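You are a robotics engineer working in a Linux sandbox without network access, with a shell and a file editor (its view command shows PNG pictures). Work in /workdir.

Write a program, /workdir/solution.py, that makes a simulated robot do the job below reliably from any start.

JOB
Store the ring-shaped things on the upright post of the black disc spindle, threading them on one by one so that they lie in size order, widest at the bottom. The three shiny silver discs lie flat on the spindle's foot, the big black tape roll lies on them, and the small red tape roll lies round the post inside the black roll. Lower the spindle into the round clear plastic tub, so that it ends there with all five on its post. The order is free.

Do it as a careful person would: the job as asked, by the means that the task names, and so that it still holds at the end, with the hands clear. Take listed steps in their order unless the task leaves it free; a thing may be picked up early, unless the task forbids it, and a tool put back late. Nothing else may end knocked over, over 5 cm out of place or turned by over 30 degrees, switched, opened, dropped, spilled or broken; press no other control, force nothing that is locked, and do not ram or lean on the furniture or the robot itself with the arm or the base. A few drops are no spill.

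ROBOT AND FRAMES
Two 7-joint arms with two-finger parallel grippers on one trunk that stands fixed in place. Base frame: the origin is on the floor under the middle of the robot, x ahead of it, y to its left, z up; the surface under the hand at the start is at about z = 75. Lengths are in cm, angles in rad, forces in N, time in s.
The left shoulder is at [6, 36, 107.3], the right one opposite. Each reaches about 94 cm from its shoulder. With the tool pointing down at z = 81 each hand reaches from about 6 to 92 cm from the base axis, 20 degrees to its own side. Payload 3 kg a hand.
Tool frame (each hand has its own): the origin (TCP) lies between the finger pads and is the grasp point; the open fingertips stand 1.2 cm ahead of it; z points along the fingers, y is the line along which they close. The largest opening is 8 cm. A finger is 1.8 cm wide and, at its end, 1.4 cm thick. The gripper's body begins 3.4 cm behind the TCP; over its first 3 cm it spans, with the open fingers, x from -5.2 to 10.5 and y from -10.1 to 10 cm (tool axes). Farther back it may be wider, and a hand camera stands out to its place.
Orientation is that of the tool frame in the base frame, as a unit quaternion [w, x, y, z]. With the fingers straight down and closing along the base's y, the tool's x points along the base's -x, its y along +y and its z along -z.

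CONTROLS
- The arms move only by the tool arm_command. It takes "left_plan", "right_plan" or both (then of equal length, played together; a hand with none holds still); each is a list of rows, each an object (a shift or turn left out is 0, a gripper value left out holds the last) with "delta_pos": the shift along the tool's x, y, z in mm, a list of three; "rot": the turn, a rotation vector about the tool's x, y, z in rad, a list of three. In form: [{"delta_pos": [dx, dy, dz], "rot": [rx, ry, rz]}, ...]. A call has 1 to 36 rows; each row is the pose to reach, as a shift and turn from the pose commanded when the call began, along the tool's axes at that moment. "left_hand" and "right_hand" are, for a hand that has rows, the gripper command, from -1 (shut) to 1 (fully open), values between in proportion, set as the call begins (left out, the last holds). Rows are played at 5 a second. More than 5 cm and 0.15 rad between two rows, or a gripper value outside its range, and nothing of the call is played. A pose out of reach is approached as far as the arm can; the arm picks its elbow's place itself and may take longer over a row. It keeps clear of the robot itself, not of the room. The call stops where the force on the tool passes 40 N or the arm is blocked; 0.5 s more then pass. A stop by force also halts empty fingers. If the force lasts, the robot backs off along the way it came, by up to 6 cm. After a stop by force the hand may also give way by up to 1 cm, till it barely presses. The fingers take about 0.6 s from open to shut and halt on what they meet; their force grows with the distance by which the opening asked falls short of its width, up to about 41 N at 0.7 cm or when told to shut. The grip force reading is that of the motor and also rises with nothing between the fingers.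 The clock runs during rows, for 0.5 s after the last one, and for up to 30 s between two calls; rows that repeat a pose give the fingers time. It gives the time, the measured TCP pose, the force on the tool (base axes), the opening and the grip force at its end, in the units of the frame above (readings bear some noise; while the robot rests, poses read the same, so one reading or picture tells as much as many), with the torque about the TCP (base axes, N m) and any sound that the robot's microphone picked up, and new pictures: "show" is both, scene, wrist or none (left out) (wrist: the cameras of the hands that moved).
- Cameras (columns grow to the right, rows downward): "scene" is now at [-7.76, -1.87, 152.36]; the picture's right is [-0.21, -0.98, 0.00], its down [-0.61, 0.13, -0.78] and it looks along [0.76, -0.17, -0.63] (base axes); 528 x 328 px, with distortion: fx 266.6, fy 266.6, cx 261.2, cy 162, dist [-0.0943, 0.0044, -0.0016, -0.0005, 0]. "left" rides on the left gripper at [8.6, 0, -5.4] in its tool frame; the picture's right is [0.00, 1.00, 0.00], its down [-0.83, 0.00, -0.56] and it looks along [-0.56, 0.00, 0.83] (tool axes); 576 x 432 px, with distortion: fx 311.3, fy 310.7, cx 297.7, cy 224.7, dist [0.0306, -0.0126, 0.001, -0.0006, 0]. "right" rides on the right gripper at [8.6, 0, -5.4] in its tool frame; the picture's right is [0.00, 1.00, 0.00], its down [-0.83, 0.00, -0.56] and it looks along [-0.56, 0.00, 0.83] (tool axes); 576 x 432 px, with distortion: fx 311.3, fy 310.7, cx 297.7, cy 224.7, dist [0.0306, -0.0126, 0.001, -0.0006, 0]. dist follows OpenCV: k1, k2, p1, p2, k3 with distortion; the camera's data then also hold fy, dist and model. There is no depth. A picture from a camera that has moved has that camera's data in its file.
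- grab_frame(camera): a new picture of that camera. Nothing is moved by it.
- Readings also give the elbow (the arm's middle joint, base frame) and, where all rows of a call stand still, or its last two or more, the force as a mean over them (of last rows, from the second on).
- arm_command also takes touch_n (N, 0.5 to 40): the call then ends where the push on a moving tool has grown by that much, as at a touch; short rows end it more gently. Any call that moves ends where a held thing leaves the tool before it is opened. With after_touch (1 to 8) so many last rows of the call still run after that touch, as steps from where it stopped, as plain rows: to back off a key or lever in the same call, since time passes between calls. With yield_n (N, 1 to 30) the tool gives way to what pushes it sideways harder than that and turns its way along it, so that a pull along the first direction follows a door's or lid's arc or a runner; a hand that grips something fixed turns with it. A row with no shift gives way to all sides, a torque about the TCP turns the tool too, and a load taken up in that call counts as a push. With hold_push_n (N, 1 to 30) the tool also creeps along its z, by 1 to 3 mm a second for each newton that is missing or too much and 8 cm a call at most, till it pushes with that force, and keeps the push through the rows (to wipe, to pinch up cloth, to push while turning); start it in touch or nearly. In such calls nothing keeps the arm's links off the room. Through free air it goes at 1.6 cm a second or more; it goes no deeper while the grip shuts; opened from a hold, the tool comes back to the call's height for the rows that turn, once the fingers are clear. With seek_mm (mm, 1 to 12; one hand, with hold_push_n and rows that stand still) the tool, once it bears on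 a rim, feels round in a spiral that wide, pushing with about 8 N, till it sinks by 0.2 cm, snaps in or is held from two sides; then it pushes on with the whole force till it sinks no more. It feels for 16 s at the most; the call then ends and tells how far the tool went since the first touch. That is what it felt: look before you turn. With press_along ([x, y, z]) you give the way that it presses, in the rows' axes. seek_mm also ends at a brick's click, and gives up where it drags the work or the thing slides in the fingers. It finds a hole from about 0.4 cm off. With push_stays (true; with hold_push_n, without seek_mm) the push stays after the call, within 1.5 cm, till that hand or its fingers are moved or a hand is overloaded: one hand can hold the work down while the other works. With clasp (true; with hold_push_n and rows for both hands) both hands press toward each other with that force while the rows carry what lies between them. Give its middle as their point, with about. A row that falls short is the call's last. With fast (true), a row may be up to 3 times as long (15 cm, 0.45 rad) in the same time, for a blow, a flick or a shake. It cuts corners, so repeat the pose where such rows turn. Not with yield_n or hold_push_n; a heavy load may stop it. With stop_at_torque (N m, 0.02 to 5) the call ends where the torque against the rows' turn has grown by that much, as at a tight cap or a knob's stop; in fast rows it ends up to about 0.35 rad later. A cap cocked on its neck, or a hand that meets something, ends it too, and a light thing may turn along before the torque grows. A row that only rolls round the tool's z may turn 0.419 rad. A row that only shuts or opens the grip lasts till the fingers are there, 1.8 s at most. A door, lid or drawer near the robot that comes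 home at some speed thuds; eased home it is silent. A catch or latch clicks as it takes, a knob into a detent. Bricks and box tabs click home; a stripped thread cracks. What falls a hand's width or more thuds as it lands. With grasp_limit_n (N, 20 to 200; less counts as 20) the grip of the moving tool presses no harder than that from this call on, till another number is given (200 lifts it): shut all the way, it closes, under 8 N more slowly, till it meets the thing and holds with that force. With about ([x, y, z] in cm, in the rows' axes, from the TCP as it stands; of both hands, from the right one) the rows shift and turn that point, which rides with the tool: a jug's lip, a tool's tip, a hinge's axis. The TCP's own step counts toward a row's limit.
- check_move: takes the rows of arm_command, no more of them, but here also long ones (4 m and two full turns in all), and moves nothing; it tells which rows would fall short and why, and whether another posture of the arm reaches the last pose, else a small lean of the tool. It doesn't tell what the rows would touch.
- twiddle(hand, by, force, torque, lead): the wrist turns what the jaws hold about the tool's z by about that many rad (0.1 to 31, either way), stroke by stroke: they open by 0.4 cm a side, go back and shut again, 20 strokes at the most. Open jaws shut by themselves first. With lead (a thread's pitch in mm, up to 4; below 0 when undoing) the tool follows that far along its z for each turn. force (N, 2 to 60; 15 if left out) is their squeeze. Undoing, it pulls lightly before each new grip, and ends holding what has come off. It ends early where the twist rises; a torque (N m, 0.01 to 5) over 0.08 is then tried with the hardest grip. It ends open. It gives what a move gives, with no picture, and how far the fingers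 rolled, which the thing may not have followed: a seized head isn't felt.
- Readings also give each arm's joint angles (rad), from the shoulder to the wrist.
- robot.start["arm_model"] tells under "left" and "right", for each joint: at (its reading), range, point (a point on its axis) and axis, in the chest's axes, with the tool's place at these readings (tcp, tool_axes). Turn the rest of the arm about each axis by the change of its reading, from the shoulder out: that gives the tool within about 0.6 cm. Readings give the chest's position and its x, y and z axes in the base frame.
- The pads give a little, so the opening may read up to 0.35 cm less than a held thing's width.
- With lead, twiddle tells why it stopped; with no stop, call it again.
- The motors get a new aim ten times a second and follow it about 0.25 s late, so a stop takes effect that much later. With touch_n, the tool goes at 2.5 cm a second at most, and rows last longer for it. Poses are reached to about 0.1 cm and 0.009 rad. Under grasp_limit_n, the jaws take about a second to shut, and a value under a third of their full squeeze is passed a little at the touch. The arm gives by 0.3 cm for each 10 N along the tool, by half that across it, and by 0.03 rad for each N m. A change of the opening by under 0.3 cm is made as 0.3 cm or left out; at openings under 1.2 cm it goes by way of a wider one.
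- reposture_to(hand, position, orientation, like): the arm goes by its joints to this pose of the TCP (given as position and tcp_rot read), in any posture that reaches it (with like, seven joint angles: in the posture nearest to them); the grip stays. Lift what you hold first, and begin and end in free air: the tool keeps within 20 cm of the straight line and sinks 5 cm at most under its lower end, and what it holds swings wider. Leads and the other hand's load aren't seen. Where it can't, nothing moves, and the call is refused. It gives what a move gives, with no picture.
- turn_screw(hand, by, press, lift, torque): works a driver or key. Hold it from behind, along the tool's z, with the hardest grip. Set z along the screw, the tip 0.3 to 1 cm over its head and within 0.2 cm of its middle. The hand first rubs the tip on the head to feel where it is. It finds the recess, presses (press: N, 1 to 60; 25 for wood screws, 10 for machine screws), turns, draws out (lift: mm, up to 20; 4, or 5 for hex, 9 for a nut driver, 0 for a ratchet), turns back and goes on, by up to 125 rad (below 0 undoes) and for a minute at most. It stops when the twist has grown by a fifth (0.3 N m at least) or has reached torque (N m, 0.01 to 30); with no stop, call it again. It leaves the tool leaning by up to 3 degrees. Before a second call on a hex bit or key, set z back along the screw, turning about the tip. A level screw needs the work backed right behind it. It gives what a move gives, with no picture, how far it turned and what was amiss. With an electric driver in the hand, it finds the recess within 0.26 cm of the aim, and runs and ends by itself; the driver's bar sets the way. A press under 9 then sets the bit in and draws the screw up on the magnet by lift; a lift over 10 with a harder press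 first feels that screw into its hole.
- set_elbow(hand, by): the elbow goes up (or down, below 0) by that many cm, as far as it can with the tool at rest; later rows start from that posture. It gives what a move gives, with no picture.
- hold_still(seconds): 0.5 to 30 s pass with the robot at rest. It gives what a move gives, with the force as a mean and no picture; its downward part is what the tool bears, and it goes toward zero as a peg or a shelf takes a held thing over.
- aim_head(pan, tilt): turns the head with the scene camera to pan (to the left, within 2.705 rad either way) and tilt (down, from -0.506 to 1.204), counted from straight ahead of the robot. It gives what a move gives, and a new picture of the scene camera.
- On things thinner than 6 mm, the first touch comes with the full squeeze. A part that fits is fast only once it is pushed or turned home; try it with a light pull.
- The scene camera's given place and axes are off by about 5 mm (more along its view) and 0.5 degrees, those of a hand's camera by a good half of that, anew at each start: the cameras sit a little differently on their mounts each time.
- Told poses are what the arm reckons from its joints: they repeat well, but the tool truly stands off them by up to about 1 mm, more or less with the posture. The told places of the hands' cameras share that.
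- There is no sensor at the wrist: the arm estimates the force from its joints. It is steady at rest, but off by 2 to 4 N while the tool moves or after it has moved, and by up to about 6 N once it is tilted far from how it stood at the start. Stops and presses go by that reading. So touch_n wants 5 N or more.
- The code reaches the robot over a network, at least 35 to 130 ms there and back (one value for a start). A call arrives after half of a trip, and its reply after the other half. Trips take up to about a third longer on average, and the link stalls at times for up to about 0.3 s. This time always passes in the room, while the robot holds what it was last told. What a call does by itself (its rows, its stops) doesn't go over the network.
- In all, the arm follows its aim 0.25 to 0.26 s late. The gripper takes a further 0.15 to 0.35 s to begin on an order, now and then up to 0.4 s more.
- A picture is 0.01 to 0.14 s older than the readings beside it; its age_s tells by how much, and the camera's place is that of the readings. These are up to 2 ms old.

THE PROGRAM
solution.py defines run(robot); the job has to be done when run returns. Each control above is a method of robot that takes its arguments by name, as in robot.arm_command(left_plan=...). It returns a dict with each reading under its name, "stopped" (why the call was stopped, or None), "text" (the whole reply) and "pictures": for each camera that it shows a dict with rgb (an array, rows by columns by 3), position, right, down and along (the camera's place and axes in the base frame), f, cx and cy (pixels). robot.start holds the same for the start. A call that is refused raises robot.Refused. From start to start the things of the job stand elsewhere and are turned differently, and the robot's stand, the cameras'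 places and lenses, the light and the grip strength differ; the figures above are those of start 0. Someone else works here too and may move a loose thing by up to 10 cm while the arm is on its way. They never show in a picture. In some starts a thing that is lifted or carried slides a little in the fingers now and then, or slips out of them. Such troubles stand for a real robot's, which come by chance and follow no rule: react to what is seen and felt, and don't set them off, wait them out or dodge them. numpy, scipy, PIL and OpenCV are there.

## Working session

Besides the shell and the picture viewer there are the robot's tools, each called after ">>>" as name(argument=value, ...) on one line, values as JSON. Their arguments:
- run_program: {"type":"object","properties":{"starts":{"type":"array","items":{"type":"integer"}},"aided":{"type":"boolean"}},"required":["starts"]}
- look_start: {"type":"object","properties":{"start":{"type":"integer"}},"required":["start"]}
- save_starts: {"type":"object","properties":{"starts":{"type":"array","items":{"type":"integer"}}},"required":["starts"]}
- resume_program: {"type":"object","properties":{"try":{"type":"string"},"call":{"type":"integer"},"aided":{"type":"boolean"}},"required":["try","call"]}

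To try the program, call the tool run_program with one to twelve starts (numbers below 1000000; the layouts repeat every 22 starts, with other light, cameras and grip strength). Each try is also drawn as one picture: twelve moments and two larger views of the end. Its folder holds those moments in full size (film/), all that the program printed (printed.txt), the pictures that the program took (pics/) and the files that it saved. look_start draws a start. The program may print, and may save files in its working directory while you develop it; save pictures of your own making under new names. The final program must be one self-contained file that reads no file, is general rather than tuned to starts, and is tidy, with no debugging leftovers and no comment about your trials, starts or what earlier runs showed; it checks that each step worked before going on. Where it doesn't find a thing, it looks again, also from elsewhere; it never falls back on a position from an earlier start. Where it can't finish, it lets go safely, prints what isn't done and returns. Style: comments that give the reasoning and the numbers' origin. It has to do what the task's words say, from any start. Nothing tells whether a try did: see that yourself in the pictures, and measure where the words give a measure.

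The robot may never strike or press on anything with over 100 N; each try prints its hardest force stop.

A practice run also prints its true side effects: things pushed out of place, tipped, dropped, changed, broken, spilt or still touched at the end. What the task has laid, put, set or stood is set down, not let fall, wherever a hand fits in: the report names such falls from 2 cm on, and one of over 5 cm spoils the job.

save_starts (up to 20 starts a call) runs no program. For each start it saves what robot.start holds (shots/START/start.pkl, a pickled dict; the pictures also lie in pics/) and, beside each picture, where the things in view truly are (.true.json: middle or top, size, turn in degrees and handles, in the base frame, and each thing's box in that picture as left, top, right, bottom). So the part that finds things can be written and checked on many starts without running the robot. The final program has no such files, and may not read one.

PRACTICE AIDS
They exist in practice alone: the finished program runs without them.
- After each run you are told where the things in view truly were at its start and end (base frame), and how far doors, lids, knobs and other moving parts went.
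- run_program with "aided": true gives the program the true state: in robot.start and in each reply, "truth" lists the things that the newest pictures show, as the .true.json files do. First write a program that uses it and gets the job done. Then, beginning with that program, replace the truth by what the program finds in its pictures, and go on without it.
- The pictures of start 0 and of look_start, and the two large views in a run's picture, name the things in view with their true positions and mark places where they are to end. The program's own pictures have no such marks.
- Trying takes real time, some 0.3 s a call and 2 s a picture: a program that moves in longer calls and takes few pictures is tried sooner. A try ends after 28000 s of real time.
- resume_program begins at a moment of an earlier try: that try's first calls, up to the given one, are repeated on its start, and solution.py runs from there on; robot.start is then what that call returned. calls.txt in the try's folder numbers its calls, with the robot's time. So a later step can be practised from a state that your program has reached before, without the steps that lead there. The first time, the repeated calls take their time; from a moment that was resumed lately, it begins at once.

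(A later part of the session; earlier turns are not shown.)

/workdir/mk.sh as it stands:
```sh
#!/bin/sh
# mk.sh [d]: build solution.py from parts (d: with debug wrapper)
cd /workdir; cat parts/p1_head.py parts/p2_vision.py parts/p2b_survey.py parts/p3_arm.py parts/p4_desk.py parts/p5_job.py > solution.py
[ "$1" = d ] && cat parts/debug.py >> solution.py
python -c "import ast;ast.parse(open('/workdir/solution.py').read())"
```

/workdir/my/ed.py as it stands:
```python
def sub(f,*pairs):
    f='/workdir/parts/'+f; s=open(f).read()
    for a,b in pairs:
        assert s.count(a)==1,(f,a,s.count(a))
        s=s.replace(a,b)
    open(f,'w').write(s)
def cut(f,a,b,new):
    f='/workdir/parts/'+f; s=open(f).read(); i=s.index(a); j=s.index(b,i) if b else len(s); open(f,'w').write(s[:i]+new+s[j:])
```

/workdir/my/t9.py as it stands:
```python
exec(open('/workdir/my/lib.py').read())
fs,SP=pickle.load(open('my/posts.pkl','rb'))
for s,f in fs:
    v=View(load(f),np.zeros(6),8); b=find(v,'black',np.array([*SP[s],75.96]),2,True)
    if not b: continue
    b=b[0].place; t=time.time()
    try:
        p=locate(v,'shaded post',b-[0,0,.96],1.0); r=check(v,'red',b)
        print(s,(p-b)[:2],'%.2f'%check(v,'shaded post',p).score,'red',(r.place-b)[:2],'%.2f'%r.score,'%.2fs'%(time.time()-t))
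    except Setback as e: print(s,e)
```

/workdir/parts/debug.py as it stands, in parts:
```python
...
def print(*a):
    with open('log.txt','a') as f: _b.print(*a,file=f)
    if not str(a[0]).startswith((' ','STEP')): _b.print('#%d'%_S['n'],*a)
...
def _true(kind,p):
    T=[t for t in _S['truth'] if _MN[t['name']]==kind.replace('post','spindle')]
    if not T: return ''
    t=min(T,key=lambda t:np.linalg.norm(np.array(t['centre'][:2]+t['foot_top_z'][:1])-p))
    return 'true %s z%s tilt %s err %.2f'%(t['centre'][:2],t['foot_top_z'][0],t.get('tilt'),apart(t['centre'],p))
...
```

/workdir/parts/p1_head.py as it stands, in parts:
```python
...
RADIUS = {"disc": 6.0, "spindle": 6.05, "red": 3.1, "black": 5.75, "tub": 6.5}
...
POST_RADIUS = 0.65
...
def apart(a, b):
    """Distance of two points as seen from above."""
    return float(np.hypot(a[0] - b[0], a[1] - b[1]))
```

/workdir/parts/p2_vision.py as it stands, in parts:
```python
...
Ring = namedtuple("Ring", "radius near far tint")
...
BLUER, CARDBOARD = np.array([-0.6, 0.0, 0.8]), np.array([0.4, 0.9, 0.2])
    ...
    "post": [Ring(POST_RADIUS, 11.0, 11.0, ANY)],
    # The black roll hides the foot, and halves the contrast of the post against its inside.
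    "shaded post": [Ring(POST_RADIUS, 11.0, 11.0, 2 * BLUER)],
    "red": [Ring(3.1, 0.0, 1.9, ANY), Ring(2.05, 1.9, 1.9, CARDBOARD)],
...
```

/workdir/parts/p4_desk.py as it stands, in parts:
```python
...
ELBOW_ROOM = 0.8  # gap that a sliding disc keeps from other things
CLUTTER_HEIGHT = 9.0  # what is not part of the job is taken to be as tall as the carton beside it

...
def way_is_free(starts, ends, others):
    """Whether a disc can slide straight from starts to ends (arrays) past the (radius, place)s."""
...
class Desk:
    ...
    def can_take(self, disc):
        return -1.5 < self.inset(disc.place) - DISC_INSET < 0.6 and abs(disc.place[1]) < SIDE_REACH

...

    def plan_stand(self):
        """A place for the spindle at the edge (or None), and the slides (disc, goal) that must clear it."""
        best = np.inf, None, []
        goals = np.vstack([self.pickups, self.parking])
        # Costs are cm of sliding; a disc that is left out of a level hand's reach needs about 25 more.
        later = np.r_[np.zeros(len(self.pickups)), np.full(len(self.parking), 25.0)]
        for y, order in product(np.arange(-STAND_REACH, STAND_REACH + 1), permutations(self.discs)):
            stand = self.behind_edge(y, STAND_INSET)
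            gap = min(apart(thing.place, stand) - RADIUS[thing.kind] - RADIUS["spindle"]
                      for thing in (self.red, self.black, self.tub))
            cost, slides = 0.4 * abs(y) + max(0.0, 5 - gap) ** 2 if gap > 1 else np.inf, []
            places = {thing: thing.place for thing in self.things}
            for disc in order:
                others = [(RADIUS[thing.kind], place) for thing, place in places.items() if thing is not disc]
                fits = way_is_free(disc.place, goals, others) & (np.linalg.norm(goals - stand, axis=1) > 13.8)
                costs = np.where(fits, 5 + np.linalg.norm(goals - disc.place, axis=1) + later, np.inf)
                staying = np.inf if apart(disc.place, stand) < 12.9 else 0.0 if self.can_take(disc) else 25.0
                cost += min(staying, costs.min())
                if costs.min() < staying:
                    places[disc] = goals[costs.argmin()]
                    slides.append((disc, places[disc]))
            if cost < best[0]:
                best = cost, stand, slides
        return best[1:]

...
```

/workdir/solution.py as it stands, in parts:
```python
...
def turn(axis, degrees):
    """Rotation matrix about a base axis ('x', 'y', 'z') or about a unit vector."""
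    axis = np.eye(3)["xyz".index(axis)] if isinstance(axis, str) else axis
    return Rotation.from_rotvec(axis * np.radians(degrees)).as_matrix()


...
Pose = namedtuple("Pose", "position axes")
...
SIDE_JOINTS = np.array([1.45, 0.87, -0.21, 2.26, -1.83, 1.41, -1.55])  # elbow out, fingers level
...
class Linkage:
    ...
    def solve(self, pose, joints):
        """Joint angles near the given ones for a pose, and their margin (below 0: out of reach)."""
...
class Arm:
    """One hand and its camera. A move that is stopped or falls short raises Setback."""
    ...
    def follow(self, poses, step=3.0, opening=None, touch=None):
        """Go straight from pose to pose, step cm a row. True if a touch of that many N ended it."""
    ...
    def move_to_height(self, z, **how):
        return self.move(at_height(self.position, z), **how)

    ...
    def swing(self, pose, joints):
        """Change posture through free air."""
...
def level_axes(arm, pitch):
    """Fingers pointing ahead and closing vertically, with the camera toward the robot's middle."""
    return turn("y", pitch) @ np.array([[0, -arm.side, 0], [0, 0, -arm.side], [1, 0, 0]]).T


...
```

View /workdir/runs/021_start2/film.png

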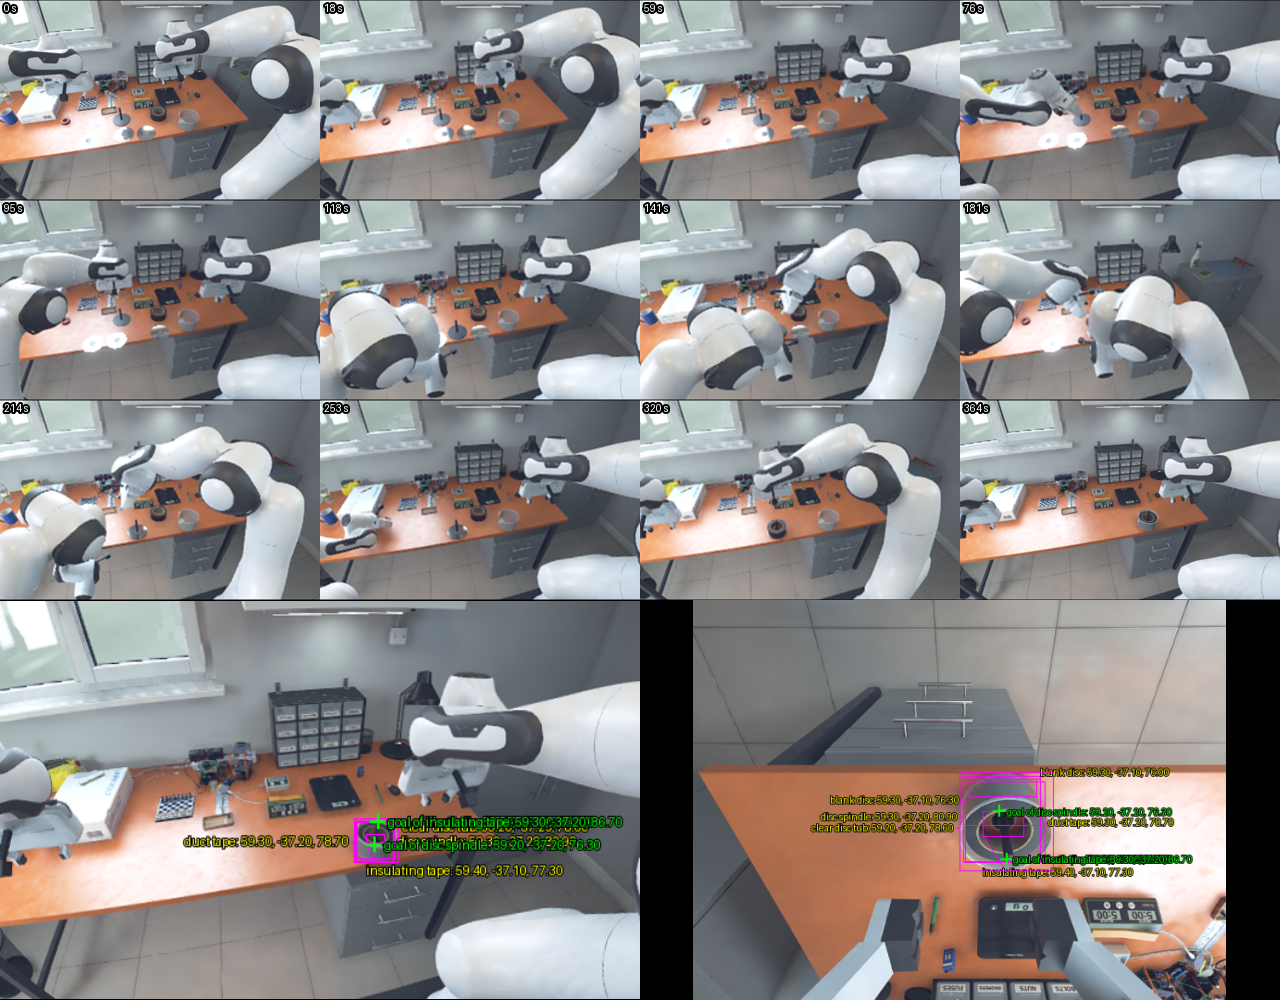

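```bash
cd /workdir && python - <<'EOF'
exec(open('my/ed.py').read())
sub('p2_vision.py',('''    # The black roll hides the foot, and halves the contrast of the post against its inside.
    "shaded post": [Ring(POST_RADIUS, 11.0, 11.0, 2 * BLUER)],''','''    # Inside the black roll the post has half the contrast. From aside, it shows by the lower edge of its bevel.
    "shaded post": [Ring(POST_RADIUS, 10.7, 10.7, 2 * BLUER)],'''))
sub('p4_desk.py',('''                staying = np.inf if apart(disc.place, stand) < 12.9 else 0.0 if self.can_take(disc) else 25.0
''','''                staying = self.cost_of_staying(disc, stand)
'''),
('''    def plan_stand(self):''','''    def cost_of_staying(self, disc, stand):
        """What it costs later on, in cm of sliding, to leave a disc where it is while the spindle goes to the stand."""
        if apart(disc.place, stand) < RADIUS["disc"] + RADIUS["spindle"] + ELBOW_ROOM:
            return np.inf
        if self.can_take(disc):
            return 0.0
        others = [(RADIUS[thing.kind], thing.place) for thing in (self.red, self.black, self.tub)]
        return 20.0 if way_is_free(disc.place, self.pickups, [*others, (STAND_RADIUS, stand)]).any() else 29.0

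    def plan_stand(self):'''),
('''(np.linalg.norm(goals - stand, axis=1) > 13.8)''','''beside_stand'''),
('''            places = {thing: thing.place for thing in self.things}
''','''            beside_stand = np.linalg.norm(goals - stand, axis=1) > STAND_RADIUS + RADIUS["disc"] + ELBOW_ROOM
            places = {thing: thing.place for thing in self.things}
'''),
('''CLUTTER_HEIGHT = 9.0''','''STAND_RADIUS = 7.0  # room that is kept for the foot, with 1 cm for a slide that ends off its goal
CLUTTER_HEIGHT = 9.0'''))
sub('debug.py',("kind.replace('post','spindle')","kind.replace('shaded ','').replace('post','spindle')"))
EOF
./mk.sh d; python my/t9.py | awk 'NR%3==1'; (python my/t7.py > my/t7.out 2>&1 &)
```

```text
0 [-0.1  -0.02] 0.93 red [-0.16 -0.06] 0.85 0.08s
3 [0.1  0.02] 0.75 red [ 0.05 -0.03] 0.85 0.10s
3 [0.11 0.01] 0.71 red [ 0.05 -0.02] 0.85 0.09s
4 [0.15 0.09] 0.90 red [0.12 0.03] 0.89 0.09s
4 [0.24 0.01] 0.89 red [ 0.19 -0.06] 0.89 0.09s
5 [ 0.03 -0.01] 0.84 red [ 0.07 -0.05] 0.83 0.08s
6 [-0.02  0.02] 0.92 red [-0.06 -0.01] 0.84 0.10s
```

>>> run_program(starts=[8,9,10,11,12,13,14,15], aided=true)

```text
start 8: the program ran to its end; ended at 423 s after 224 calls; force stops 0; side effects: none; picture: runs/022_start8/film.png
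truly, at the start (base frame, cm): blank disc middle [59.5, 20.0, 75.1], turned -90.0 degrees; disc spindle middle [72.5, 5.0, 80.5], turned -90.0 degrees; blank disc middle [59.5, 4.0, 75.1], turned -90.0 degrees; blank disc middle [57.6, -15.4, 75.1], turned 179.0 degrees; duct tape middle [72.6, -14.6, 77.4], turned -8.0 degrees; insulating tape middle [71.5, 27.5, 75.9], turned 37.0 degrees; clear disc tub middle [64.8, -31.4, 78.6], turned -74.0 degrees; clock reset key middle [81.5, -15.0, 76.7], slid to -0.0 (shut 0.0, open 0.2); clock lever middle [85.8, -12.0, 80.0], turned to 3.5 degrees (shut -4.0, open 4.0); kitchen scale tare button middle [81.9, -37.5, 76.9], slid to -0.0 (shut 0.0, open 0.2); clock plus one minute key middle [81.5, -12.6, 76.7], slid to -0.0 (shut 0.0, open 0.2); clock start and pause key middle [81.5, -10.2, 76.7], slid to -0.0 (shut 0.0, open 0.2); chess clock middle [84.5, -12.0, 77.3], turned -90.0 degrees; spare white queen middle [82.2, 10.5, 76.5], turned -90.0 degrees; wooden piece tray middle [83.2, 13.5, 75.7], turned -86.0 degrees
truly, at the end (base frame, cm): blank disc middle [64.5, -31.1, 76.3], turned -88.0 degrees; disc spindle middle [64.6, -31.1, 80.9], turned -89.0 degrees; blank disc middle [64.5, -31.1, 76.2], turned 180.0 degrees; duct tape middle [64.5, -31.2, 78.7], turned -3.0 degrees; insulating tape middle [64.6, -31.1, 77.3], turned 38.0 degrees; clear disc tub middle [64.4, -31.1, 78.6], turned -75.0 degrees
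truly, parts that move: clock reset key slides from 0 (shut) to 2 (open) mm: -0 at the start, -0 to -0 on the way, -0 at the end; clock lever turns from -4 (shut) to 4 (open) degrees: 3.5 at the start, 3.5 to 3.5 on the way, 3.5 at the end; kitchen scale tare button slides from 0 (shut) to 2 (open) mm: -0 at the start, -0 to -0 on the way, -0 at the end; clock plus one minute key slides from 0 (shut) to 2 (open) mm: -0 at the start, -0 to -0 on the way, -0 at the end; clock start and pause key slides from 0 (shut) to 2 (open) mm: -0 at the start, -0 to -0 on the way, -0 at the end; far chessboard half turns from 180 (shut) to 0 (open) degrees: -0 at the start, -0 to -0 on the way, -0 at the end; top desk pedestal drawer slides from 0 (shut) to 455 (open) mm: 0 at the start, 0 to 0 on the way, 0 at the end
#32 Setback: the disc is not where it was expected
#224 Done: the spindle is in the tub with all five on its post

start 9: the program ran to its end; ended at 521 s after 267 calls; force stops 0; side effects: none; picture: runs/022_start9/film.png
truly, at the start (base frame, cm): blank disc middle [56.8, 21.8, 75.1], turned 91.0 degrees; disc spindle middle [67.5, 5.0, 80.5], turned -90.0 degrees; blank disc middle [54.5, 4.0, 75.1], turned -90.0 degrees; blank disc middle [54.5, -12.0, 75.1], turned -90.0 degrees; duct tape middle [68.1, -13.2, 77.4], turned 4.0 degrees; insulating tape middle [52.5, 33.3, 75.9], turned -104.0 degrees; clear disc tub middle [60.2, -29.1, 78.6], turned -178.0 degrees; clock reset key middle [76.5, -15.0, 76.7], slid to -0.0 (shut 0.0, open 0.2); clock plus one minute key middle [76.5, -12.6, 76.7], slid to -0.0 (shut 0.0, open 0.2)
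truly, at the end (base frame, cm): blank disc middle [59.9, -28.9, 76.3], turned 90.0 degrees; disc spindle middle [59.9, -28.9, 80.9], turned -90.0 degrees; blank disc middle [59.9, -28.9, 76.0], turned -91.0 degrees; blank disc middle [59.9, -28.8, 76.2], turned -90.0 degrees; duct tape middle [59.9, -28.8, 78.7], turned -35.0 degrees; insulating tape middle [60.0, -28.8, 77.3], turned -104.0 degrees; clear disc tub middle [59.9, -28.8, 78.6], turned -178.0 degrees
truly, parts that move: clock reset key slides from 0 (shut) to 2 (open) mm: -0 at the start, -0 to -0 on the way, -0 at the end; clock plus one minute key slides from 0 (shut) to 2 (open) mm: -0 at the start, -0 to -0 on the way, -0 at the end; clock start and pause key slides from 0 (shut) to 2 (open) mm: -0 at the start, -0 to -0 on the way, -0 at the end; clock lever turns from -4 (shut) to 4 (open) degrees: 3.5 at the start, 3.5 to 3.5 on the way, 3.5 at the end; kitchen scale tare button slides from 0 (shut) to 2 (open) mm: -0 at the start, -0 to -0 on the way, -0 at the end; far chessboard half turns from 180 (shut) to 0 (open) degrees: -0 at the start, -0 to -0 on the way, -0 at the end; tester ping key slides from 0 (shut) to 2 (open) mm: -0 at the start, -0 to -0 on the way, -0 at the end; tester clear key slides from 0 (shut) to 2 (open) mm: -0 at the start, -0 to -0 on the way, -0 at the end
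#147 Setback: stopped in row 14 (left hand): the held thing left the tool; the commanded pose is now the measured one
#183 Setback: the spindle is not where it was expected
#209 Setback: stopped in row 7 (right hand): the held thing left the tool; the commanded pose is now the measured one
#267 Done: the spindle is in the tub with all five on its post

start 10: the program ran to its end; ended at 434 s after 220 calls; force stops 0; side effects: none; picture: runs/022_start10/film.png
truly, at the start (base frame, cm): blank disc middle [60.8, 29.2, 75.1], turned 113.0 degrees; disc spindle middle [72.5, 5.0, 80.5], turned -90.0 degrees; blank disc middle [59.5, 4.0, 75.1], turned -90.0 degrees; blank disc middle [59.5, -12.0, 75.1], turned -90.0 degrees; duct tape middle [72.5, -12.0, 77.4], turned -90.0 degrees; insulating tape middle [76.0, 46.6, 75.9], turned -9.0 degrees; clear disc tub middle [64.8, -40.5, 78.6], turned -114.0 degrees; clock reset key middle [81.5, -15.0, 76.7], slid to -0.0 (shut 0.0, open 0.2); clock plus one minute key middle [81.5, -12.6, 76.7], slid to -0.0 (shut 0.0, open 0.2); clock lever middle [85.8, -12.0, 80.0], turned to 3.5 degrees (shut -4.0, open 4.0); clock start and pause key middle [81.5, -10.2, 76.7], slid to -0.0 (shut 0.0, open 0.2); kitchen scale tare button middle [81.9, -37.5, 76.9], slid to -0.0 (shut 0.0, open 0.2)
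truly, at the end (base frame, cm): blank disc middle [64.6, -40.2, 76.3], turned 112.0 degrees; disc spindle middle [64.6, -40.2, 80.9], turned -90.0 degrees; blank disc middle [64.6, -40.2, 76.0], turned -90.0 degrees; duct tape middle [64.6, -40.4, 78.7], turned -90.0 degrees; insulating tape middle [64.7, -40.2, 77.3], turned -9.0 degrees; clear disc tub middle [64.6, -40.1, 78.6], turned -114.0 degrees
truly, parts that move: clock reset key slides from 0 (shut) to 2 (open) mm: -0 at the start, -0 to -0 on the way, -0 at the end; clock plus one minute key slides from 0 (shut) to 2 (open) mm: -0 at the start, -0 to -0 on the way, -0 at the end; clock lever turns from -4 (shut) to 4 (open) degrees: 3.5 at the start, 3.5 to 3.5 on the way, 3.5 at the end; clock start and pause key slides from 0 (shut) to 2 (open) mm: -0 at the start, -0 to -0 on the way, -0 at the end; kitchen scale tare button slides from 0 (shut) to 2 (open) mm: -0 at the start, -0 to -0 on the way, -0 at the end; far chessboard half turns from 180 (shut) to 0 (open) degrees: -0 at the start, -0 to -0 on the way, -0 at the end; top desk pedestal drawer slides from 0 (shut) to 455 (open) mm: 0 at the start, 0 to 0 on the way, 0 at the end; carton lid turns from 0 (shut) to 150 (open) degrees: -0 at the start, -0 to -0 on the way, -0 at the end
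#27 Setback: the disc is not where it was expected
#220 Done: the spindle is in the tub with all five on its post

start 11: the program ran to its end; ended at 372 s after 190 calls; force stops 0; side effects: none; picture: runs/022_start11/film.png
truly, at the start (base frame, cm): blank disc middle [60.7, 16.7, 75.1], turned 122.0 degrees; disc spindle middle [72.5, 0.0, 80.5], turned -90.0 degrees; blank disc middle [59.5, -1.0, 75.1], turned -90.0 degrees; blank disc middle [59.5, -17.0, 75.1], turned -90.0 degrees; duct tape middle [72.5, -17.0, 77.4], turned -90.0 degrees; insulating tape middle [74.1, 35.6, 75.9], turned 154.0 degrees; clear disc tub middle [65.2, -39.1, 78.6], turned 137.0 degrees; wooden piece tray middle [83.2, 8.5, 75.7], turned -86.0 degrees; spare white queen middle [82.2, 5.5, 76.5], turned -90.0 degrees
truly, at the end (base frame, cm): blank disc middle [65.2, -38.8, 76.2], turned 122.0 degrees; disc spindle middle [65.2, -38.8, 80.9], turned -90.0 degrees; blank disc middle [65.2, -38.8, 76.3], turned -90.0 degrees; duct tape middle [65.2, -38.7, 78.7], turned -91.0 degrees; insulating tape middle [65.2, -38.9, 77.3], turned 154.0 degrees; clear disc tub middle [65.1, -38.8, 78.6], turned 137.0 degrees
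truly, parts that move: clock start and pause key slides from 0 (shut) to 2 (open) mm: -0 at the start, -0 to -0 on the way, -0 at the end; clock plus one minute key slides from 0 (shut) to 2 (open) mm: -0 at the start, -0 to -0 on the way, -0 at the end; clock reset key slides from 0 (shut) to 2 (open) mm: -0 at the start, -0 to -0 on the way, -0 at the end; clock lever turns from -4 (shut) to 4 (open) degrees: 3.5 at the start, 3.5 to 3.5 on the way, 3.5 at the end; kitchen scale tare button slides from 0 (shut) to 2 (open) mm: -0 at the start, -0 to -0 on the way, -0 at the end; far chessboard half turns from 180 (shut) to 0 (open) degrees: -0 at the start, -0 to -0 on the way, -0 at the end; carton lid turns from 0 (shut) to 150 (open) degrees: -0 at the start, -0 to -0 on the way, -0 at the end; top desk pedestal drawer slides from 0 (shut) to 455 (open) mm: 0 at the start, 0 to 0 on the way, 0 at the end
#190 Done: the spindle is in the tub with all five on its post

start 12: the program ran to its end; ended at 519 s after 260 calls; force stops 0; side effects: none; picture: runs/022_start12/film.png
truly, at the start (base frame, cm): blank disc middle [50.6, 22.2, 75.1], turned 161.0 degrees; disc spindle middle [62.5, 5.0, 80.5], turned -90.0 degrees; blank disc middle [49.5, 4.0, 75.1], turned -90.0 degrees; blank disc middle [49.5, -12.0, 75.1], turned -90.0 degrees; duct tape middle [61.9, -9.2, 77.4], turned -174.0 degrees; insulating tape middle [56.1, 36.6, 75.9], turned 151.0 degrees; clear disc tub middle [57.8, -39.5, 78.6], turned -104.0 degrees; spare white queen middle [72.2, 10.5, 76.5], turned -90.0 degrees; wooden piece tray middle [73.2, 13.5, 75.7], turned -86.0 degrees; spare black queen middle [74.7, 9.7, 76.5], turned -90.0 degrees; kitchen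 scale tare button middle [71.9, -37.5, 76.9], slid to -0.0 (shut 0.0, open 0.2); white rook middle [79.6, 24.6, 77.0], turned -98.0 degrees; white knight middle [79.6, 26.1, 77.0], turned 4.0 degrees; white bishop middle [79.6, 27.7, 77.1], turned -64.0 degrees; white pawn middle [81.1, 24.6, 76.8], turned -62.0 degrees; white king middle [79.6, 29.2, 77.3], turned -90.0 degrees
truly, at the end (base frame, cm): blank disc middle [58.0, -39.1, 76.3], turned 161.0 degrees; disc spindle middle [58.0, -39.0, 80.9], turned -90.0 degrees; duct tape middle [58.1, -39.2, 78.7], turned -174.0 degrees; insulating tape middle [58.1, -39.0, 77.3], turned 151.0 degrees; clear disc tub middle [58.0, -39.1, 78.6], turned -105.0 degrees; kitchen scale tare button middle [71.9, -37.5, 76.9], slid to -0.0 (shut 0.0, open 0.2)
truly, parts that move: kitchen scale tare button slides from 0 (shut) to 2 (open) mm: -0 at the start, -0 to -0 on the way, -0 at the end; clock start and pause key slides from 0 (shut) to 2 (open) mm: -0 at the start, -0 to -0 on the way, -0 at the end; clock lever turns from -4 (shut) to 4 (open) degrees: 3.5 at the start, 3.5 to 3.5 on the way, 3.5 at the end; clock plus one minute key slides from 0 (shut) to 2 (open) mm: -0 at the start, -0 to -0 on the way, -0 at the end; clock reset key slides from 0 (shut) to 2 (open) mm: -0 at the start, -0 to -0 on the way, -0 at the end; tester clear key slides from 0 (shut) to 2 (open) mm: -0 at the start, -0 to -0 on the way, -0 at the end; far chessboard half turns from 180 (shut) to 0 (open) degrees: -0 at the start, -0 to -0 on the way, -0 at the end; carton lid turns from 0 (shut) to 150 (open) degrees: -0 at the start, -0 to -0 on the way, -0 at the end
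#49 Setback: the disc is not where it was expected
#110 Setback: a pose was out of the right hand's reach
#136 Setback: a pose was out of the right hand's reach
#260 Done: the spindle is in the tub with all five on its post

start 13: the program ran to its end; ended at 412 s after 218 calls; force stops 0; side effects: none; picture: runs/022_start13/film.png
truly, at the start (base frame, cm): blank disc middle [61.4, 25.5, 75.1], turned 166.0 degrees; disc spindle middle [72.5, 0.0, 80.5], turned -90.0 degrees; blank disc middle [59.5, -1.0, 75.1], turned -90.0 degrees; blank disc middle [59.5, -17.0, 75.1], turned -90.0 degrees; duct tape middle [72.5, -17.0, 77.4], turned -90.0 degrees; insulating tape middle [75.2, 35.6, 75.9], turned 153.0 degrees; clear disc tub middle [59.3, -36.5, 78.6], turned 11.0 degrees; clock reset key middle [81.5, -20.0, 76.7], slid to -0.0 (shut 0.0, open 0.2)
truly, at the end (base frame, cm): blank disc middle [59.4, -36.1, 76.3], turned 166.0 degrees; disc spindle middle [59.4, -36.1, 80.9], turned -89.0 degrees; duct tape middle [59.4, -36.0, 78.7], turned -92.0 degrees; insulating tape middle [59.5, -36.1, 77.3], turned 152.0 degrees; clear disc tub middle [59.4, -36.0, 78.6], turned 12.0 degrees
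truly, parts that move: clock reset key slides from 0 (shut) to 2 (open) mm: -0 at the start, -0 to -0 on the way, -0 at the end; clock start and pause key slides from 0 (shut) to 2 (open) mm: -0 at the start, -0 to -0 on the way, -0 at the end; clock plus one minute key slides from 0 (shut) to 2 (open) mm: -0 at the start, -0 to -0 on the way, -0 at the end; clock lever turns from -4 (shut) to 4 (open) degrees: 3.5 at the start, 3.5 to 3.5 on the way, 3.5 at the end; kitchen scale tare button slides from 0 (shut) to 2 (open) mm: -0 at the start, -0 to -0 on the way, -0 at the end; far chessboard half turns from 180 (shut) to 0 (open) degrees: -0 at the start, -0 to -0 on the way, -0 at the end; carton lid turns from 0 (shut) to 150 (open) degrees: -0 at the start, -0 to -0 on the way, -0 at the end
#56 Setback: stopped in row 5 (right hand): the held thing left the tool; the commanded pose is now the measured one
#218 Done: the spindle is in the tub with all five on its post

start 14: the program ran to its end; ended at 428 s after 221 calls; force stops 0; side effects: none; picture: runs/022_start14/film.png
truly, at the start (base frame, cm): blank disc middle [54.4, 31.9, 75.1], turned 91.0 degrees; disc spindle middle [67.5, 5.0, 80.5], turned -90.0 degrees; blank disc middle [54.5, 4.0, 75.1], turned -90.0 degrees; blank disc middle [54.5, -12.0, 75.1], turned -90.0 degrees; duct tape middle [67.5, -12.0, 77.4], turned -90.0 degrees; insulating tape middle [66.5, 38.1, 75.9], turned 165.0 degrees; clear disc tub middle [56.0, -31.3, 78.6], turned 82.0 degrees; kitchen scale tare button middle [76.9, -37.5, 76.9], slid to -0.0 (shut 0.0, open 0.2); clock reset key middle [76.5, -15.0, 76.7], slid to -0.0 (shut 0.0, open 0.2); clock lever middle [80.8, -12.0, 80.0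], turned to 3.5 degrees (shut -4.0, open 4.0); clock plus one minute key middle [76.5, -12.6, 76.7], slid to -0.0 (shut 0.0, open 0.2); clock start and pause key middle [76.5, -10.2, 76.7], slid to -0.0 (shut 0.0, open 0.2); chess clock middle [79.5, -12.0, 77.3], turned -90.0 degrees; kitchen scale middle [85.5, -32.0, 75.9], turned -90.0 degrees
truly, at the end (base frame, cm): blank disc middle [55.6, -31.1, 76.3], turned 91.0 degrees; disc spindle middle [55.7, -31.1, 80.9], turned -90.0 degrees; duct tape middle [55.6, -31.0, 78.7], turned -91.0 degrees; insulating tape middle [55.7, -31.1, 77.3], turned 165.0 degrees; clear disc tub middle [55.6, -31.0, 78.6], turned 81.0 degrees
truly, parts that move: kitchen scale tare button slides from 0 (shut) to 2 (open) mm: -0 at the start, -0 to -0 on the way, -0 at the end; clock reset key slides from 0 (shut) to 2 (open) mm: -0 at the start, -0 to -0 on the way, -0 at the end; clock lever turns from -4 (shut) to 4 (open) degrees: 3.5 at the start, 3.5 to 3.5 on the way, 3.5 at the end; clock plus one minute key slides from 0 (shut) to 2 (open) mm: -0 at the start, -0 to -0 on the way, -0 at the end; clock start and pause key slides from 0 (shut) to 2 (open) mm: -0 at the start, -0 to -0 on the way, -0 at the end; far chessboard half turns from 180 (shut) to 0 (open) degrees: -0 at the start, -0 to -0 on the way, -0 at the end; carton lid turns from 0 (shut) to 150 (open) degrees: -0 at the start, -0 to -0 on the way, -0 at the end
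#33 Setback: the disc is not where it was expected
#221 Done: the spindle is in the tub with all five on its post

start 15: the program ran to its end; ended at 371 s after 190 calls; force stops 0; side effects: none; picture: runs/022_start15/film.png
truly, at the start (base frame, cm): blank disc middle [54.3, 32.5, 75.1], turned 78.0 degrees; disc spindle middle [67.5, 10.0, 80.5], turned -90.0 degrees; blank disc middle [54.5, 9.0, 75.1], turned -90.0 degrees; blank disc middle [54.5, -7.0, 75.1], turned -90.0 degrees; duct tape middle [67.5, -7.0, 77.4], turned -90.0 degrees; insulating tape middle [68.2, 29.9, 75.9], turned -165.0 degrees; clear disc tub middle [61.5, -25.6, 78.6], turned -161.0 degrees; clock lever middle [80.8, -7.0, 80.0], turned to 3.5 degrees (shut -4.0, open 4.0); clock reset key middle [76.5, -10.0, 76.7], slid to -0.0 (shut 0.0, open 0.2); clock plus one minute key middle [76.5, -7.6, 76.7], slid to -0.0 (shut 0.0, open 0.2); spare white queen middle [77.2, 15.5, 76.5], turned -90.0 degrees; clock start and pause key middle [76.5, -5.2, 76.7], slid to -0.0 (shut 0.0, open 0.2); chess clock middle [79.5, -7.0, 77.3], turned -90.0 degrees; kitchen scale tare button middle [76.9, -32.5, 76.9], slid to -0.0 (shut 0.0, open 0.2)
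truly, at the end (base frame, cm): blank disc middle [61.4, -25.3, 76.3], turned 77.0 degrees; disc spindle middle [61.4, -25.2, 80.9], turned -90.0 degrees; blank disc middle [61.4, -25.2, 76.0], turned -89.0 degrees; duct tape middle [61.4, -25.3, 78.7], turned -90.0 degrees; insulating tape middle [61.4, -25.3, 77.3], turned -165.0 degrees; clear disc tub middle [61.3, -25.2, 78.6], turned -162.0 degrees
truly, parts that move: clock lever turns from -4 (shut) to 4 (open) degrees: 3.5 at the start, 3.5 to 3.5 on the way, 3.5 at the end; clock reset key slides from 0 (shut) to 2 (open) mm: -0 at the start, -0 to -0 on the way, -0 at the end; clock plus one minute key slides from 0 (shut) to 2 (open) mm: -0 at the start, -0 to -0 on the way, -0 at the end; clock start and pause key slides from 0 (shut) to 2 (open) mm: -0 at the start, -0 to -0 on the way, -0 at the end; kitchen scale tare button slides from 0 (shut) to 2 (open) mm: -0 at the start, -0 to -0 on the way, -0 at the end; far chessboard half turns from 180 (shut) to 0 (open) degrees: -0 at the start, -0 to -0 on the way, -0 at the end
#190 Done: the spindle is in the tub with all five on its post
```

```bash
cd /workdir; tail -1 my/t7.out; grep BAD my/t7.out | cut -c1-250; for s in 9 12 13; do echo == $s; grep -v " rep " runs/022_start$s/log.txt | grep -B4 -A4 -E "^Setback: (stop|the spin|a pose)" | sed 's/; the commanded pose.*//; s/stopped in row//' | cut -c1-215; done; for s in 8 10 12 14; do grep -A0 MISS runs/022_start$s/log.txt | sed 's/Sight.*score=np.float64//' | cut -c1-200; done
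```

```text
0 264 12
== 9
  see #144 pic176 red [52.59 33.16 74.99] moved 0.09 score 1.00 true [52.5, 33.3] z75.0 tilt 0 err 0.17
    #145 arm l p[52.29, 33.22, 76.67] F[0.5, -0.4, -0.2] w8.0   
    #146 arm l p[52.29, 33.17, 76.67] F[1.2, -0.5, 0.0] w6.12   
    #147 arm l p[52.99, 17.51, 78.92] F[1.4, -1.3, 0.2] w4.99  14 (left hand): the held thing left the tool
Setback:  14 (left hand): the held thing left the tool
    #148 arm l p[53.04, 17.5, 98.0] F[2.2, -1.2, 0.4] w0.0   
STEP #149 survey cpu 27
    #151 arm l p[61.99, 12.03, 98.7] F[-0.3, -1.3, 0.8] w8.0   
  edge [47.94 47.94] [('spindle', [54.3, -3.6, 75.0]), ('red', [53.1, 19.8, 75.0]), ('black', [68.1, -13.1, 75.0]), ('tub', [60.2, -29.0, 75.0])]
--
    #180 arm l p[54.18, -4.05, 89.74] F[1.1, -0.7, 1.5] w8.0   
    #181 arm l p[54.13, -4.03, 97.98] F[0.5, -0.4, 0.9] w8.0   
  see #183 pic226 red [54.48 -3.96 75.93] moved 0.23 score 0.91 true [54.5, -4.0] z75.9 tilt 0 err 0.05
  MISS #183 pic226 spindle [54.48 -4.19 75.  ] [0.59 0.38] Sight(place=array([54.46, -4.01, 75.  ]), score=np.float64(0.528125)) true [54.4, -4.0] z75.0 tilt 0 err 0.21
Setback: the spindle is not where it was expected
STEP #184 survey cpu 44
  see #203 pic255 red [54.49 -4.   75.95] moved 0.04 score 0.91 true [54.5, -4.0] z75.9 tilt 0 err 0.01
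  see #203 pic255 spindle [54.56 -4.07 75.  ] moved 0.32 score 0.67 true [54.4, -4.0] z75.0 tilt 0 err 0.18
  edge [47.94 47.96] [('spindle', [54.6, -4.1, 75.0]), ('red', [54.5, -4.0, 76.0]), ('black', [68.1, -13.2, 75.0]), ('tub', [60.2, -29.1, 75.0])]
--
  see #206 pic259 black [ 68.09 -13.24  75.08] moved 0.03 score 0.99 true [68.1, -13.2] z75.0 tilt 0 err 0.04
    #207 arm r p[71.26, -9.62, 79.35] F[-0.5, 1.3, 0.0] w4.0   
    #208 arm r p[71.28, -9.65, 79.44] F[0.9, 0.8, -0.9] w1.91   
    #209 arm r p[70.0, -8.82, 85.77] F[-0.8, 0.9, -0.7] w0.0  7 (right hand): the held thing left the tool
Setback:  7 (right hand): the held thing left the tool
    #210 arm r p[69.98, -8.88, 97.97] F[-0.6, -0.1, -0.3] w0.0   
STEP #211 survey cpu 61
    #222 arm r p[64.36, -14.71, 98.78] F[1.1, -1.0, 1.6] w8.0   
  see #231 pic293 red [54.49 -3.99 75.94] moved 0.04 score 0.91 true [54.5, -4.0] z75.9 tilt 0 err 0.01
== 12
    #106 arm l p[49.74, 15.0, 99.97] F[-1.8, 2.0, -4.9] w1.28   
STEP #107 thread ('disc', array([ 46.28, -23.57,  75.  ])) cpu 39
    #109 arm r p[38.36, -23.79, 80.99] F[-0.7, -2.4, -0.4] w4.8   
    #110 arm r p[38.36, -23.81, 80.49] F[0.2, -0.8, 0.1] w4.8  [('right hand out of reach, approached as far as the arm can', "row 1 (row 1: the arm would meet the robot's body; short by 0.8 cm and 0.0 rad)")] 
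Setback: a pose was out of the right hand's reach
    #111 arm r p[38.26, -23.49, 80.99] F[1.0, -3.0, -0.3] w4.8   
    #112 arm r p[42.38, -23.66, 86.99] F[0.3, -2.0, -0.5] w4.8   
    #113 arm r p[49.79, -14.94, 100.04] F[0.3, -3.1, 1.0] w4.8   
STEP #114 survey cpu 39
--
  edge [42.88 42.9 ] [('spindle', [49.0, -4.3, 75.0]), ('red', [56.0, 36.5, 75.0]), ('black', [61.8, -9.2, 75.0]), ('tub', [57.7, -39.5, 75.0]), ('disc', [45.9, 22.0, 75.0]), ('disc', [46.3, -23.6, 75.0])]
STEP #133 thread ('disc', array([ 46.3 , -23.57,  75.  ])) cpu 54
    #135 arm r p[38.25, -23.6, 80.97] F[0.3, -0.7, -0.9] w4.8   
    #136 arm r p[38.28, -23.61, 78.08] F[0.2, -2.6, 0.7] w4.8  [('right hand out of reach, approached as far as the arm can', "row 3 (row 3: the arm would meet the robot's body; short by 1.2 cm and 0.0 rad)")] 
Setback: a pose was out of the right hand's reach
    #137 arm r p[38.25, -23.54, 81.03] F[0.2, -2.8, -0.6] w4.8   
    #138 arm r p[42.41, -23.62, 86.99] F[-0.2, -2.3, -0.4] w4.8   
    #139 arm r p[49.85, -14.9, 100.09] F[-0.8, -2.9, -0.6] w4.8   
STEP #140 survey cpu 54
== 13
  see #53 pic67 spindle [72.56  0.13 75.  ] moved 0.09 score 0.96 true [72.5, 0.0] z75.0 tilt 0 err 0.14
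    #54 arm r p[72.56, 0.16, 83.97] F[0.4, -0.6, 1.6] w4.0   
    #55 arm r p[72.56, 0.16, 83.98] F[0.3, -0.7, 1.6] w1.27   
    #56 arm r p[70.54, -0.46, 87.31] F[0.3, -0.9, 0.7] w0.0  5 (right hand): the held thing left the tool
Setback:  5 (right hand): the held thing left the tool
    #57 arm r p[70.54, -0.49, 97.95] F[0.3, -1.5, -0.7] w0.0   
STEP #58 survey cpu 23
    #60 arm l p[62.04, 12.04, 98.65] F[-2.2, 1.3, 1.1] w7.96   
    #70 arm r p[61.98, -12.08, 98.71] F[-0.6, -0.9, 0.0] w7.98   
  MISS #32 pic42 disc [59.56 20.1  75.  ] [0.12 0.19 0.52] (0.23955555555555555)) true [63.1, 19.2] z75.0 tilt 0 err 3.65
  MISS #27 pic36 disc [ 55.94 -18.    75.  ] [0.14 0.26 0.42] (0.24748917748917748)) true [57.3, -23.7] z75.0 tilt 0 err 5.86
  MISS #49 pic62 disc [ 45.87 -18.    75.  ] [0.19 0.38 0.39] (0.0)) true [46.4, -23.5] z75.0 tilt 0 err 5.53
  MISS #33 pic43 disc [ 54.54 -11.98  75.  ] [0.21 0.43 0.61] (0.37635714285714283)) true [54.7, -9.0] z75.0 tilt 0 err 2.99
```

```bash
cd /workdir && cat > my/scores.py <<'EOF'
import sys,re,glob,collections,numpy as np
S=collections.defaultdict(list)
for f in sorted(sum([glob.glob(f'/workdir/runs/{a}_*/log.txt') for a in sys.argv[1:]],[])):
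    step=''
    for l in open(f):
        if l.startswith('STEP'): step=l.split()[2]
        m=re.match(r'  see #(\d+) pic\d+ ([a-z ]+) \[(.*?)\] moved (\S+) score (\S+)(.*err (\S+))?',l)
        if m:
            z=float(m[3].split()[2]); S[step,m[2],z>80].append((float(m[5]),float(m[7] or 0),float(m[4]),f.split('/')[-2]+'#'+m[1]))
for k,v in sorted(S.items()):
    s=np.array([x[0] for x in v]); print(k,len(v),'score min %.2f p10 %.2f'%(s.min(),np.percentile(s,10)),min(v)[3],'| err max %.2f'%max(x[1] for x in v),'moved max %.2f'%max(x[2] for x in v))
EOF
python my/scores.py 021 022; grep -A3 "STEP.*thread" runs/022_start12/log.txt | cut -c1-130 | grep -E "STEP|rep"; grep -A6 "STEP #15[0-9] " runs/022_start12/log.txt | cut -c1-130;  for d in runs/02[12]_*; do echo -n "$d "; awk '/STEP/{s=$3} s=="thread"&&/TOUCH/{n++} END{print n+0}' $d/log.txt; done | tr '\n' ' '
```

```text
('lower_into_tub', 'black', False) 30 score min 0.85 p10 0.87 022_start15#180 | err max 0.18 moved max 0.25
('lower_into_tub', 'black', True) 10 score min 0.82 p10 0.82 022_start8#216 | err max 0.16 moved max 0.06
('lower_into_tub', 'red', False) 20 score min 0.79 p10 0.80 022_start14#220 | err max 0.19 moved max 0.19
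('lower_into_tub', 'shaded post', False) 20 score min 0.74 p10 0.79 022_start11#189 | err max 0.20 moved max 0.21
('lower_into_tub', 'tub', False) 20 score min 0.78 p10 0.78 022_start15#189 | err max 0.16 moved max 0.56
('move_roll', 'black', False) 21 score min 0.91 p10 0.94 022_start14#188 | err max 0.16 moved max 0.26
('move_roll', 'black', True) 10 score min 0.95 p10 0.98 022_start8#195 | err max 0.15 moved max 0.33
('move_roll', 'post', False) 20 score min 0.87 p10 0.93 022_start15#161 | err max 0.21 moved max 0.67
('move_roll', 'red', False) 31 score min 0.80 p10 0.82 022_start8#204 | err max 0.22 moved max 0.29
('move_roll', 'red', True) 10 score min 1.00 p10 1.00 022_start11#144 | err max 0.15 moved max 0.19
('move_roll', 'shaded post', False) 10 score min 0.66 p10 0.70 022_start15#170 | err max 0.23 moved max 0.27
('move_roll', 'spindle', False) 9 score min 0.62 p10 0.69 022_start10#183 | err max 0.24 moved max 0.21
('move_spindle', 'spindle', False) 21 score min 0.85 p10 0.93 022_start12#82 | err max 0.28 moved max 0.24
('slide', 'disc', False) 61 score min 0.84 p10 0.95 022_start14#74 | err max 0.51 moved max 1.22
('survey', 'red', False) 2 score min 0.91 p10 0.91 022_start9#203 | err max 0.01 moved max 0.04
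('survey', 'spindle', False) 2 score min 0.67 p10 0.67 022_start9#203 | err max 0.19 moved max 0.37
('thread', 'disc', False) 30 score min 0.79 p10 0.88 022_start13#121 | err max 0.22 moved max 0.21
('thread', 'disc', True) 69 score min 0.75 p10 0.90 021_start2#101 | err max 0.16 moved max 0.35
('thread', 'spindle', False) 91 score min 0.72 p10 0.86 022_start15#57 | err max 0.27 moved max 0.27
STEP #82 thread ('disc', array([45.84,  9.22, 75.  ])) cpu 38
    #84 rep l p[49.82, 15.06, 99.95] F[-1.0, -0.3, -3.7] w3.96   [ 0.86 -0.15 -0.23  2.75 -2.39  1.03 -1.96]
STEP #107 thread ('disc', array([ 46.28, -23.57,  75.  ])) cpu 39
    #108 rep r p[49.85, -14.94, 100.02] F[0.1, -2.4, -0.3] w8.01   [ 0.84 -0.15 -0.21  2.75 -2.38  1.03 -1.96]
STEP #133 thread ('disc', array([ 46.3 , -23.57,  75.  ])) cpu 54
    #134 rep r p[49.87, -14.98, 100.02] F[0.7, -2.3, -0.4] w8.01   [ 0.87 -0.15 -0.24  2.75 -2.39  1.03 -1.96]
STEP #158 thread ('disc', array([ 46.29, -23.58,  75.  ])) cpu 69
    #159 rep r p[49.82, -15.02, 99.99] F[1.5, -2.3, 1.3] w8.01   [ 0.87 -0.15 -0.24  2.76 -2.39  1.04 -1.96]
STEP #182 thread ('disc', array([45.87, 21.95, 75.  ])) cpu 70
    #183 rep l p[49.86, 15.02, 100.0] F[-0.3, 3.7, -4.5] w7.94   [ 0.81 -0.15 -0.18  2.75 -2.38  1.03 -1.96]
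STEP #158 thread ('disc', array([ 46.29, -23.58,  75.  ])) cpu 69
    #159 rep r p[49.82, -15.02, 99.99] F[1.5, -2.3, 1.3] w8.01   [ 0.87 -0.15 -0.24  2.76 -2.39  1.04 -1.96]
    #160 arm r p[38.23, -23.55, 81.0] F[-0.1, -2.2, 1.5] w4.8   
    #161 arm r p[38.23, -23.49, 76.88] F[0.7, -2.1, 2.8] w4.8   
    #162 rep l p[47.92, -7.94, 101.66] F[0.6, 0.1, -0.7] w7.94   [ 0.77  0.11 -0.    2.19  0.85  0.57  1.67]
  see #163 pic208 disc [ 46.33 -23.57  75.  ] moved 0.04 score 0.98 true [46.4, -23.5] z75.0 tilt 0 err 0.10
  see #163 pic208 spindle [49.03 -4.13 75.  ] moved 0.14 score 0.99 true [49.1, -4.1] z75.0 tilt 0 err 0.08
runs/021_start2 0 runs/021_start7 1 runs/022_start10 0 runs/022_start11 0 runs/022_start12 0 runs/022_start13 0 runs/022_start14 0 runs/022_start15 0 runs/022_start8 0 runs/022_start9 0 
```

```bash
cd /workdir && cat > my/exp5.py <<'EOF'

def run(robot):
    arm=Arm(robot,'right'); entry=arm.pose; L=open('log.txt','w')
    for pitch,yaw,x,y in [(8,0,37.5,-24),(8,0,37.5,-22),(8,0,37.5,-20),(8,0,37.5,-17),(8,0,36.3,-20),(8,0,36.3,-10),(8,0,36.3,0),(12,0,37.5,-24),(8,15,37.5,-24),(8,-15,37.5,-24),(8,0,42.5,-24),(8,0,42.5,-27)]:
        ax=turn('z',yaw)@level_axes(arm,pitch); res='ok'
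        try:
            arm.follow([Pose(np.array([x+4.5,y,87]),ax),Pose(np.array([x,y,81]),ax)]); arm.move_to_height(76.9,step=1.5) if x<40 else 0
        except Setback as e: res='FAIL'
        r=robot.hold_still(seconds=0.5)
        print(pitch,yaw,x,y,res,arm.position,r['right_joint angles'],r['right_elbow'],file=L,flush=True)
        try: arm.follow([Pose(np.array([x,y,81]),ax),Pose(np.array([x+4.5,y,87]),ax),entry])
        except Setback as e: print(' back',e,file=L); arm.follow([entry])
        arm.swing(entry,arm.linkage.solve(entry,SIDE_JOINTS)[0])
EOF
./mk.sh; cat my/exp5.py >> solution.py
```

```text
(no output)
```

>>> resume_program(try="022_start12", call=108)

```text
start 12: the program ran to its end; ended at 310 s after 58 calls; force stops 0; side effects: none; picture: runs/023_start12/film.png
truly, at the start (base frame, cm): blank disc middle [50.6, 22.2, 75.1], turned 161.0 degrees; disc spindle middle [62.5, 5.0, 80.5], turned -90.0 degrees; blank disc middle [49.5, 4.0, 75.1], turned -90.0 degrees; blank disc middle [49.5, -12.0, 75.1], turned -90.0 degrees; duct tape middle [61.9, -9.2, 77.4], turned -174.0 degrees; insulating tape middle [56.1, 36.6, 75.9], turned 151.0 degrees; clear disc tub middle [57.8, -39.5, 78.6], turned -104.0 degrees; spare white queen middle [72.2, 10.5, 76.5], turned -90.0 degrees; wooden piece tray middle [73.2, 13.5, 75.7], turned -86.0 degrees; spare black queen middle [74.7, 9.7, 76.5], turned -90.0 degrees; kitchen scale tare button middle [71.9, -37.5, 76.9], slid to -0.0 (shut 0.0, open 0.2); white rook middle [79.6, 24.6, 77.0], turned -98.0 degrees; white knight middle [79.6, 26.1, 77.0], turned 4.0 degrees; white bishop middle [79.6, 27.7, 77.1], turned -64.0 degrees; white pawn middle [81.1,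 24.6, 76.8], turned -62.0 degrees; white king middle [79.6, 29.2, 77.3], turned -90.0 degrees
truly, at the end (base frame, cm): blank disc middle [46.0, 22.0, 75.1], turned 161.0 degrees; disc spindle middle [49.1, -4.1, 80.5], turned -90.0 degrees; blank disc middle [49.1, -4.1, 75.7], turned -90.0 degrees; blank disc middle [46.4, -23.5, 75.1], turned -89.0 degrees; duct tape middle [61.9, -9.2, 77.4], turned -174.0 degrees; insulating tape middle [56.1, 36.6, 75.9], turned 151.0 degrees; clear disc tub middle [57.8, -39.5, 78.6], turned -104.0 degrees; clock reset key middle [71.5, -15.0, 76.7], slid to -0.0 (shut 0.0, open 0.2); clock plus one minute key middle [71.5, -12.6, 76.7], slid to -0.0 (shut 0.0, open 0.2); clock start and pause key middle [71.5, -10.2, 76.7], slid to -0.0 (shut 0.0, open 0.2); clock lever middle [75.8, -12.0, 80.0], turned to 3.5 degrees (shut -4.0, open 4.0); chess clock middle [74.5, -12.0, 77.3], turned -90.0 degrees; kitchen scale tare button middle [71.9, -37.5, 76.9], slid to -0.0 (shut 0.0, open 0.2); white jack plug middle [81.5, -6.4, 75.4], turned 9.0 degrees; spare white queen middle [72.2, 10.5, 76.5], turned -90.0 degrees; kitchen scale middle [80.5, -32.0, 75.9], turned -90.0 degrees
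truly, parts that move: kitchen scale tare button slides from 0 (shut) to 2 (open) mm: -0 at the start, -0 to -0 on the way, -0 at the end; clock start and pause key slides from 0 (shut) to 2 (open) mm: -0 at the start, -0 to -0 on the way, -0 at the end; clock lever turns from -4 (shut) to 4 (open) degrees: 3.5 at the start, 3.5 to 3.5 on the way, 3.5 at the end; clock plus one minute key slides from 0 (shut) to 2 (open) mm: -0 at the start, -0 to -0 on the way, -0 at the end; clock reset key slides from 0 (shut) to 2 (open) mm: -0 at the start, -0 to -0 on the way, -0 at the end; tester clear key slides from 0 (shut) to 2 (open) mm: -0 at the start, -0 to -0 on the way, -0 at the end
```

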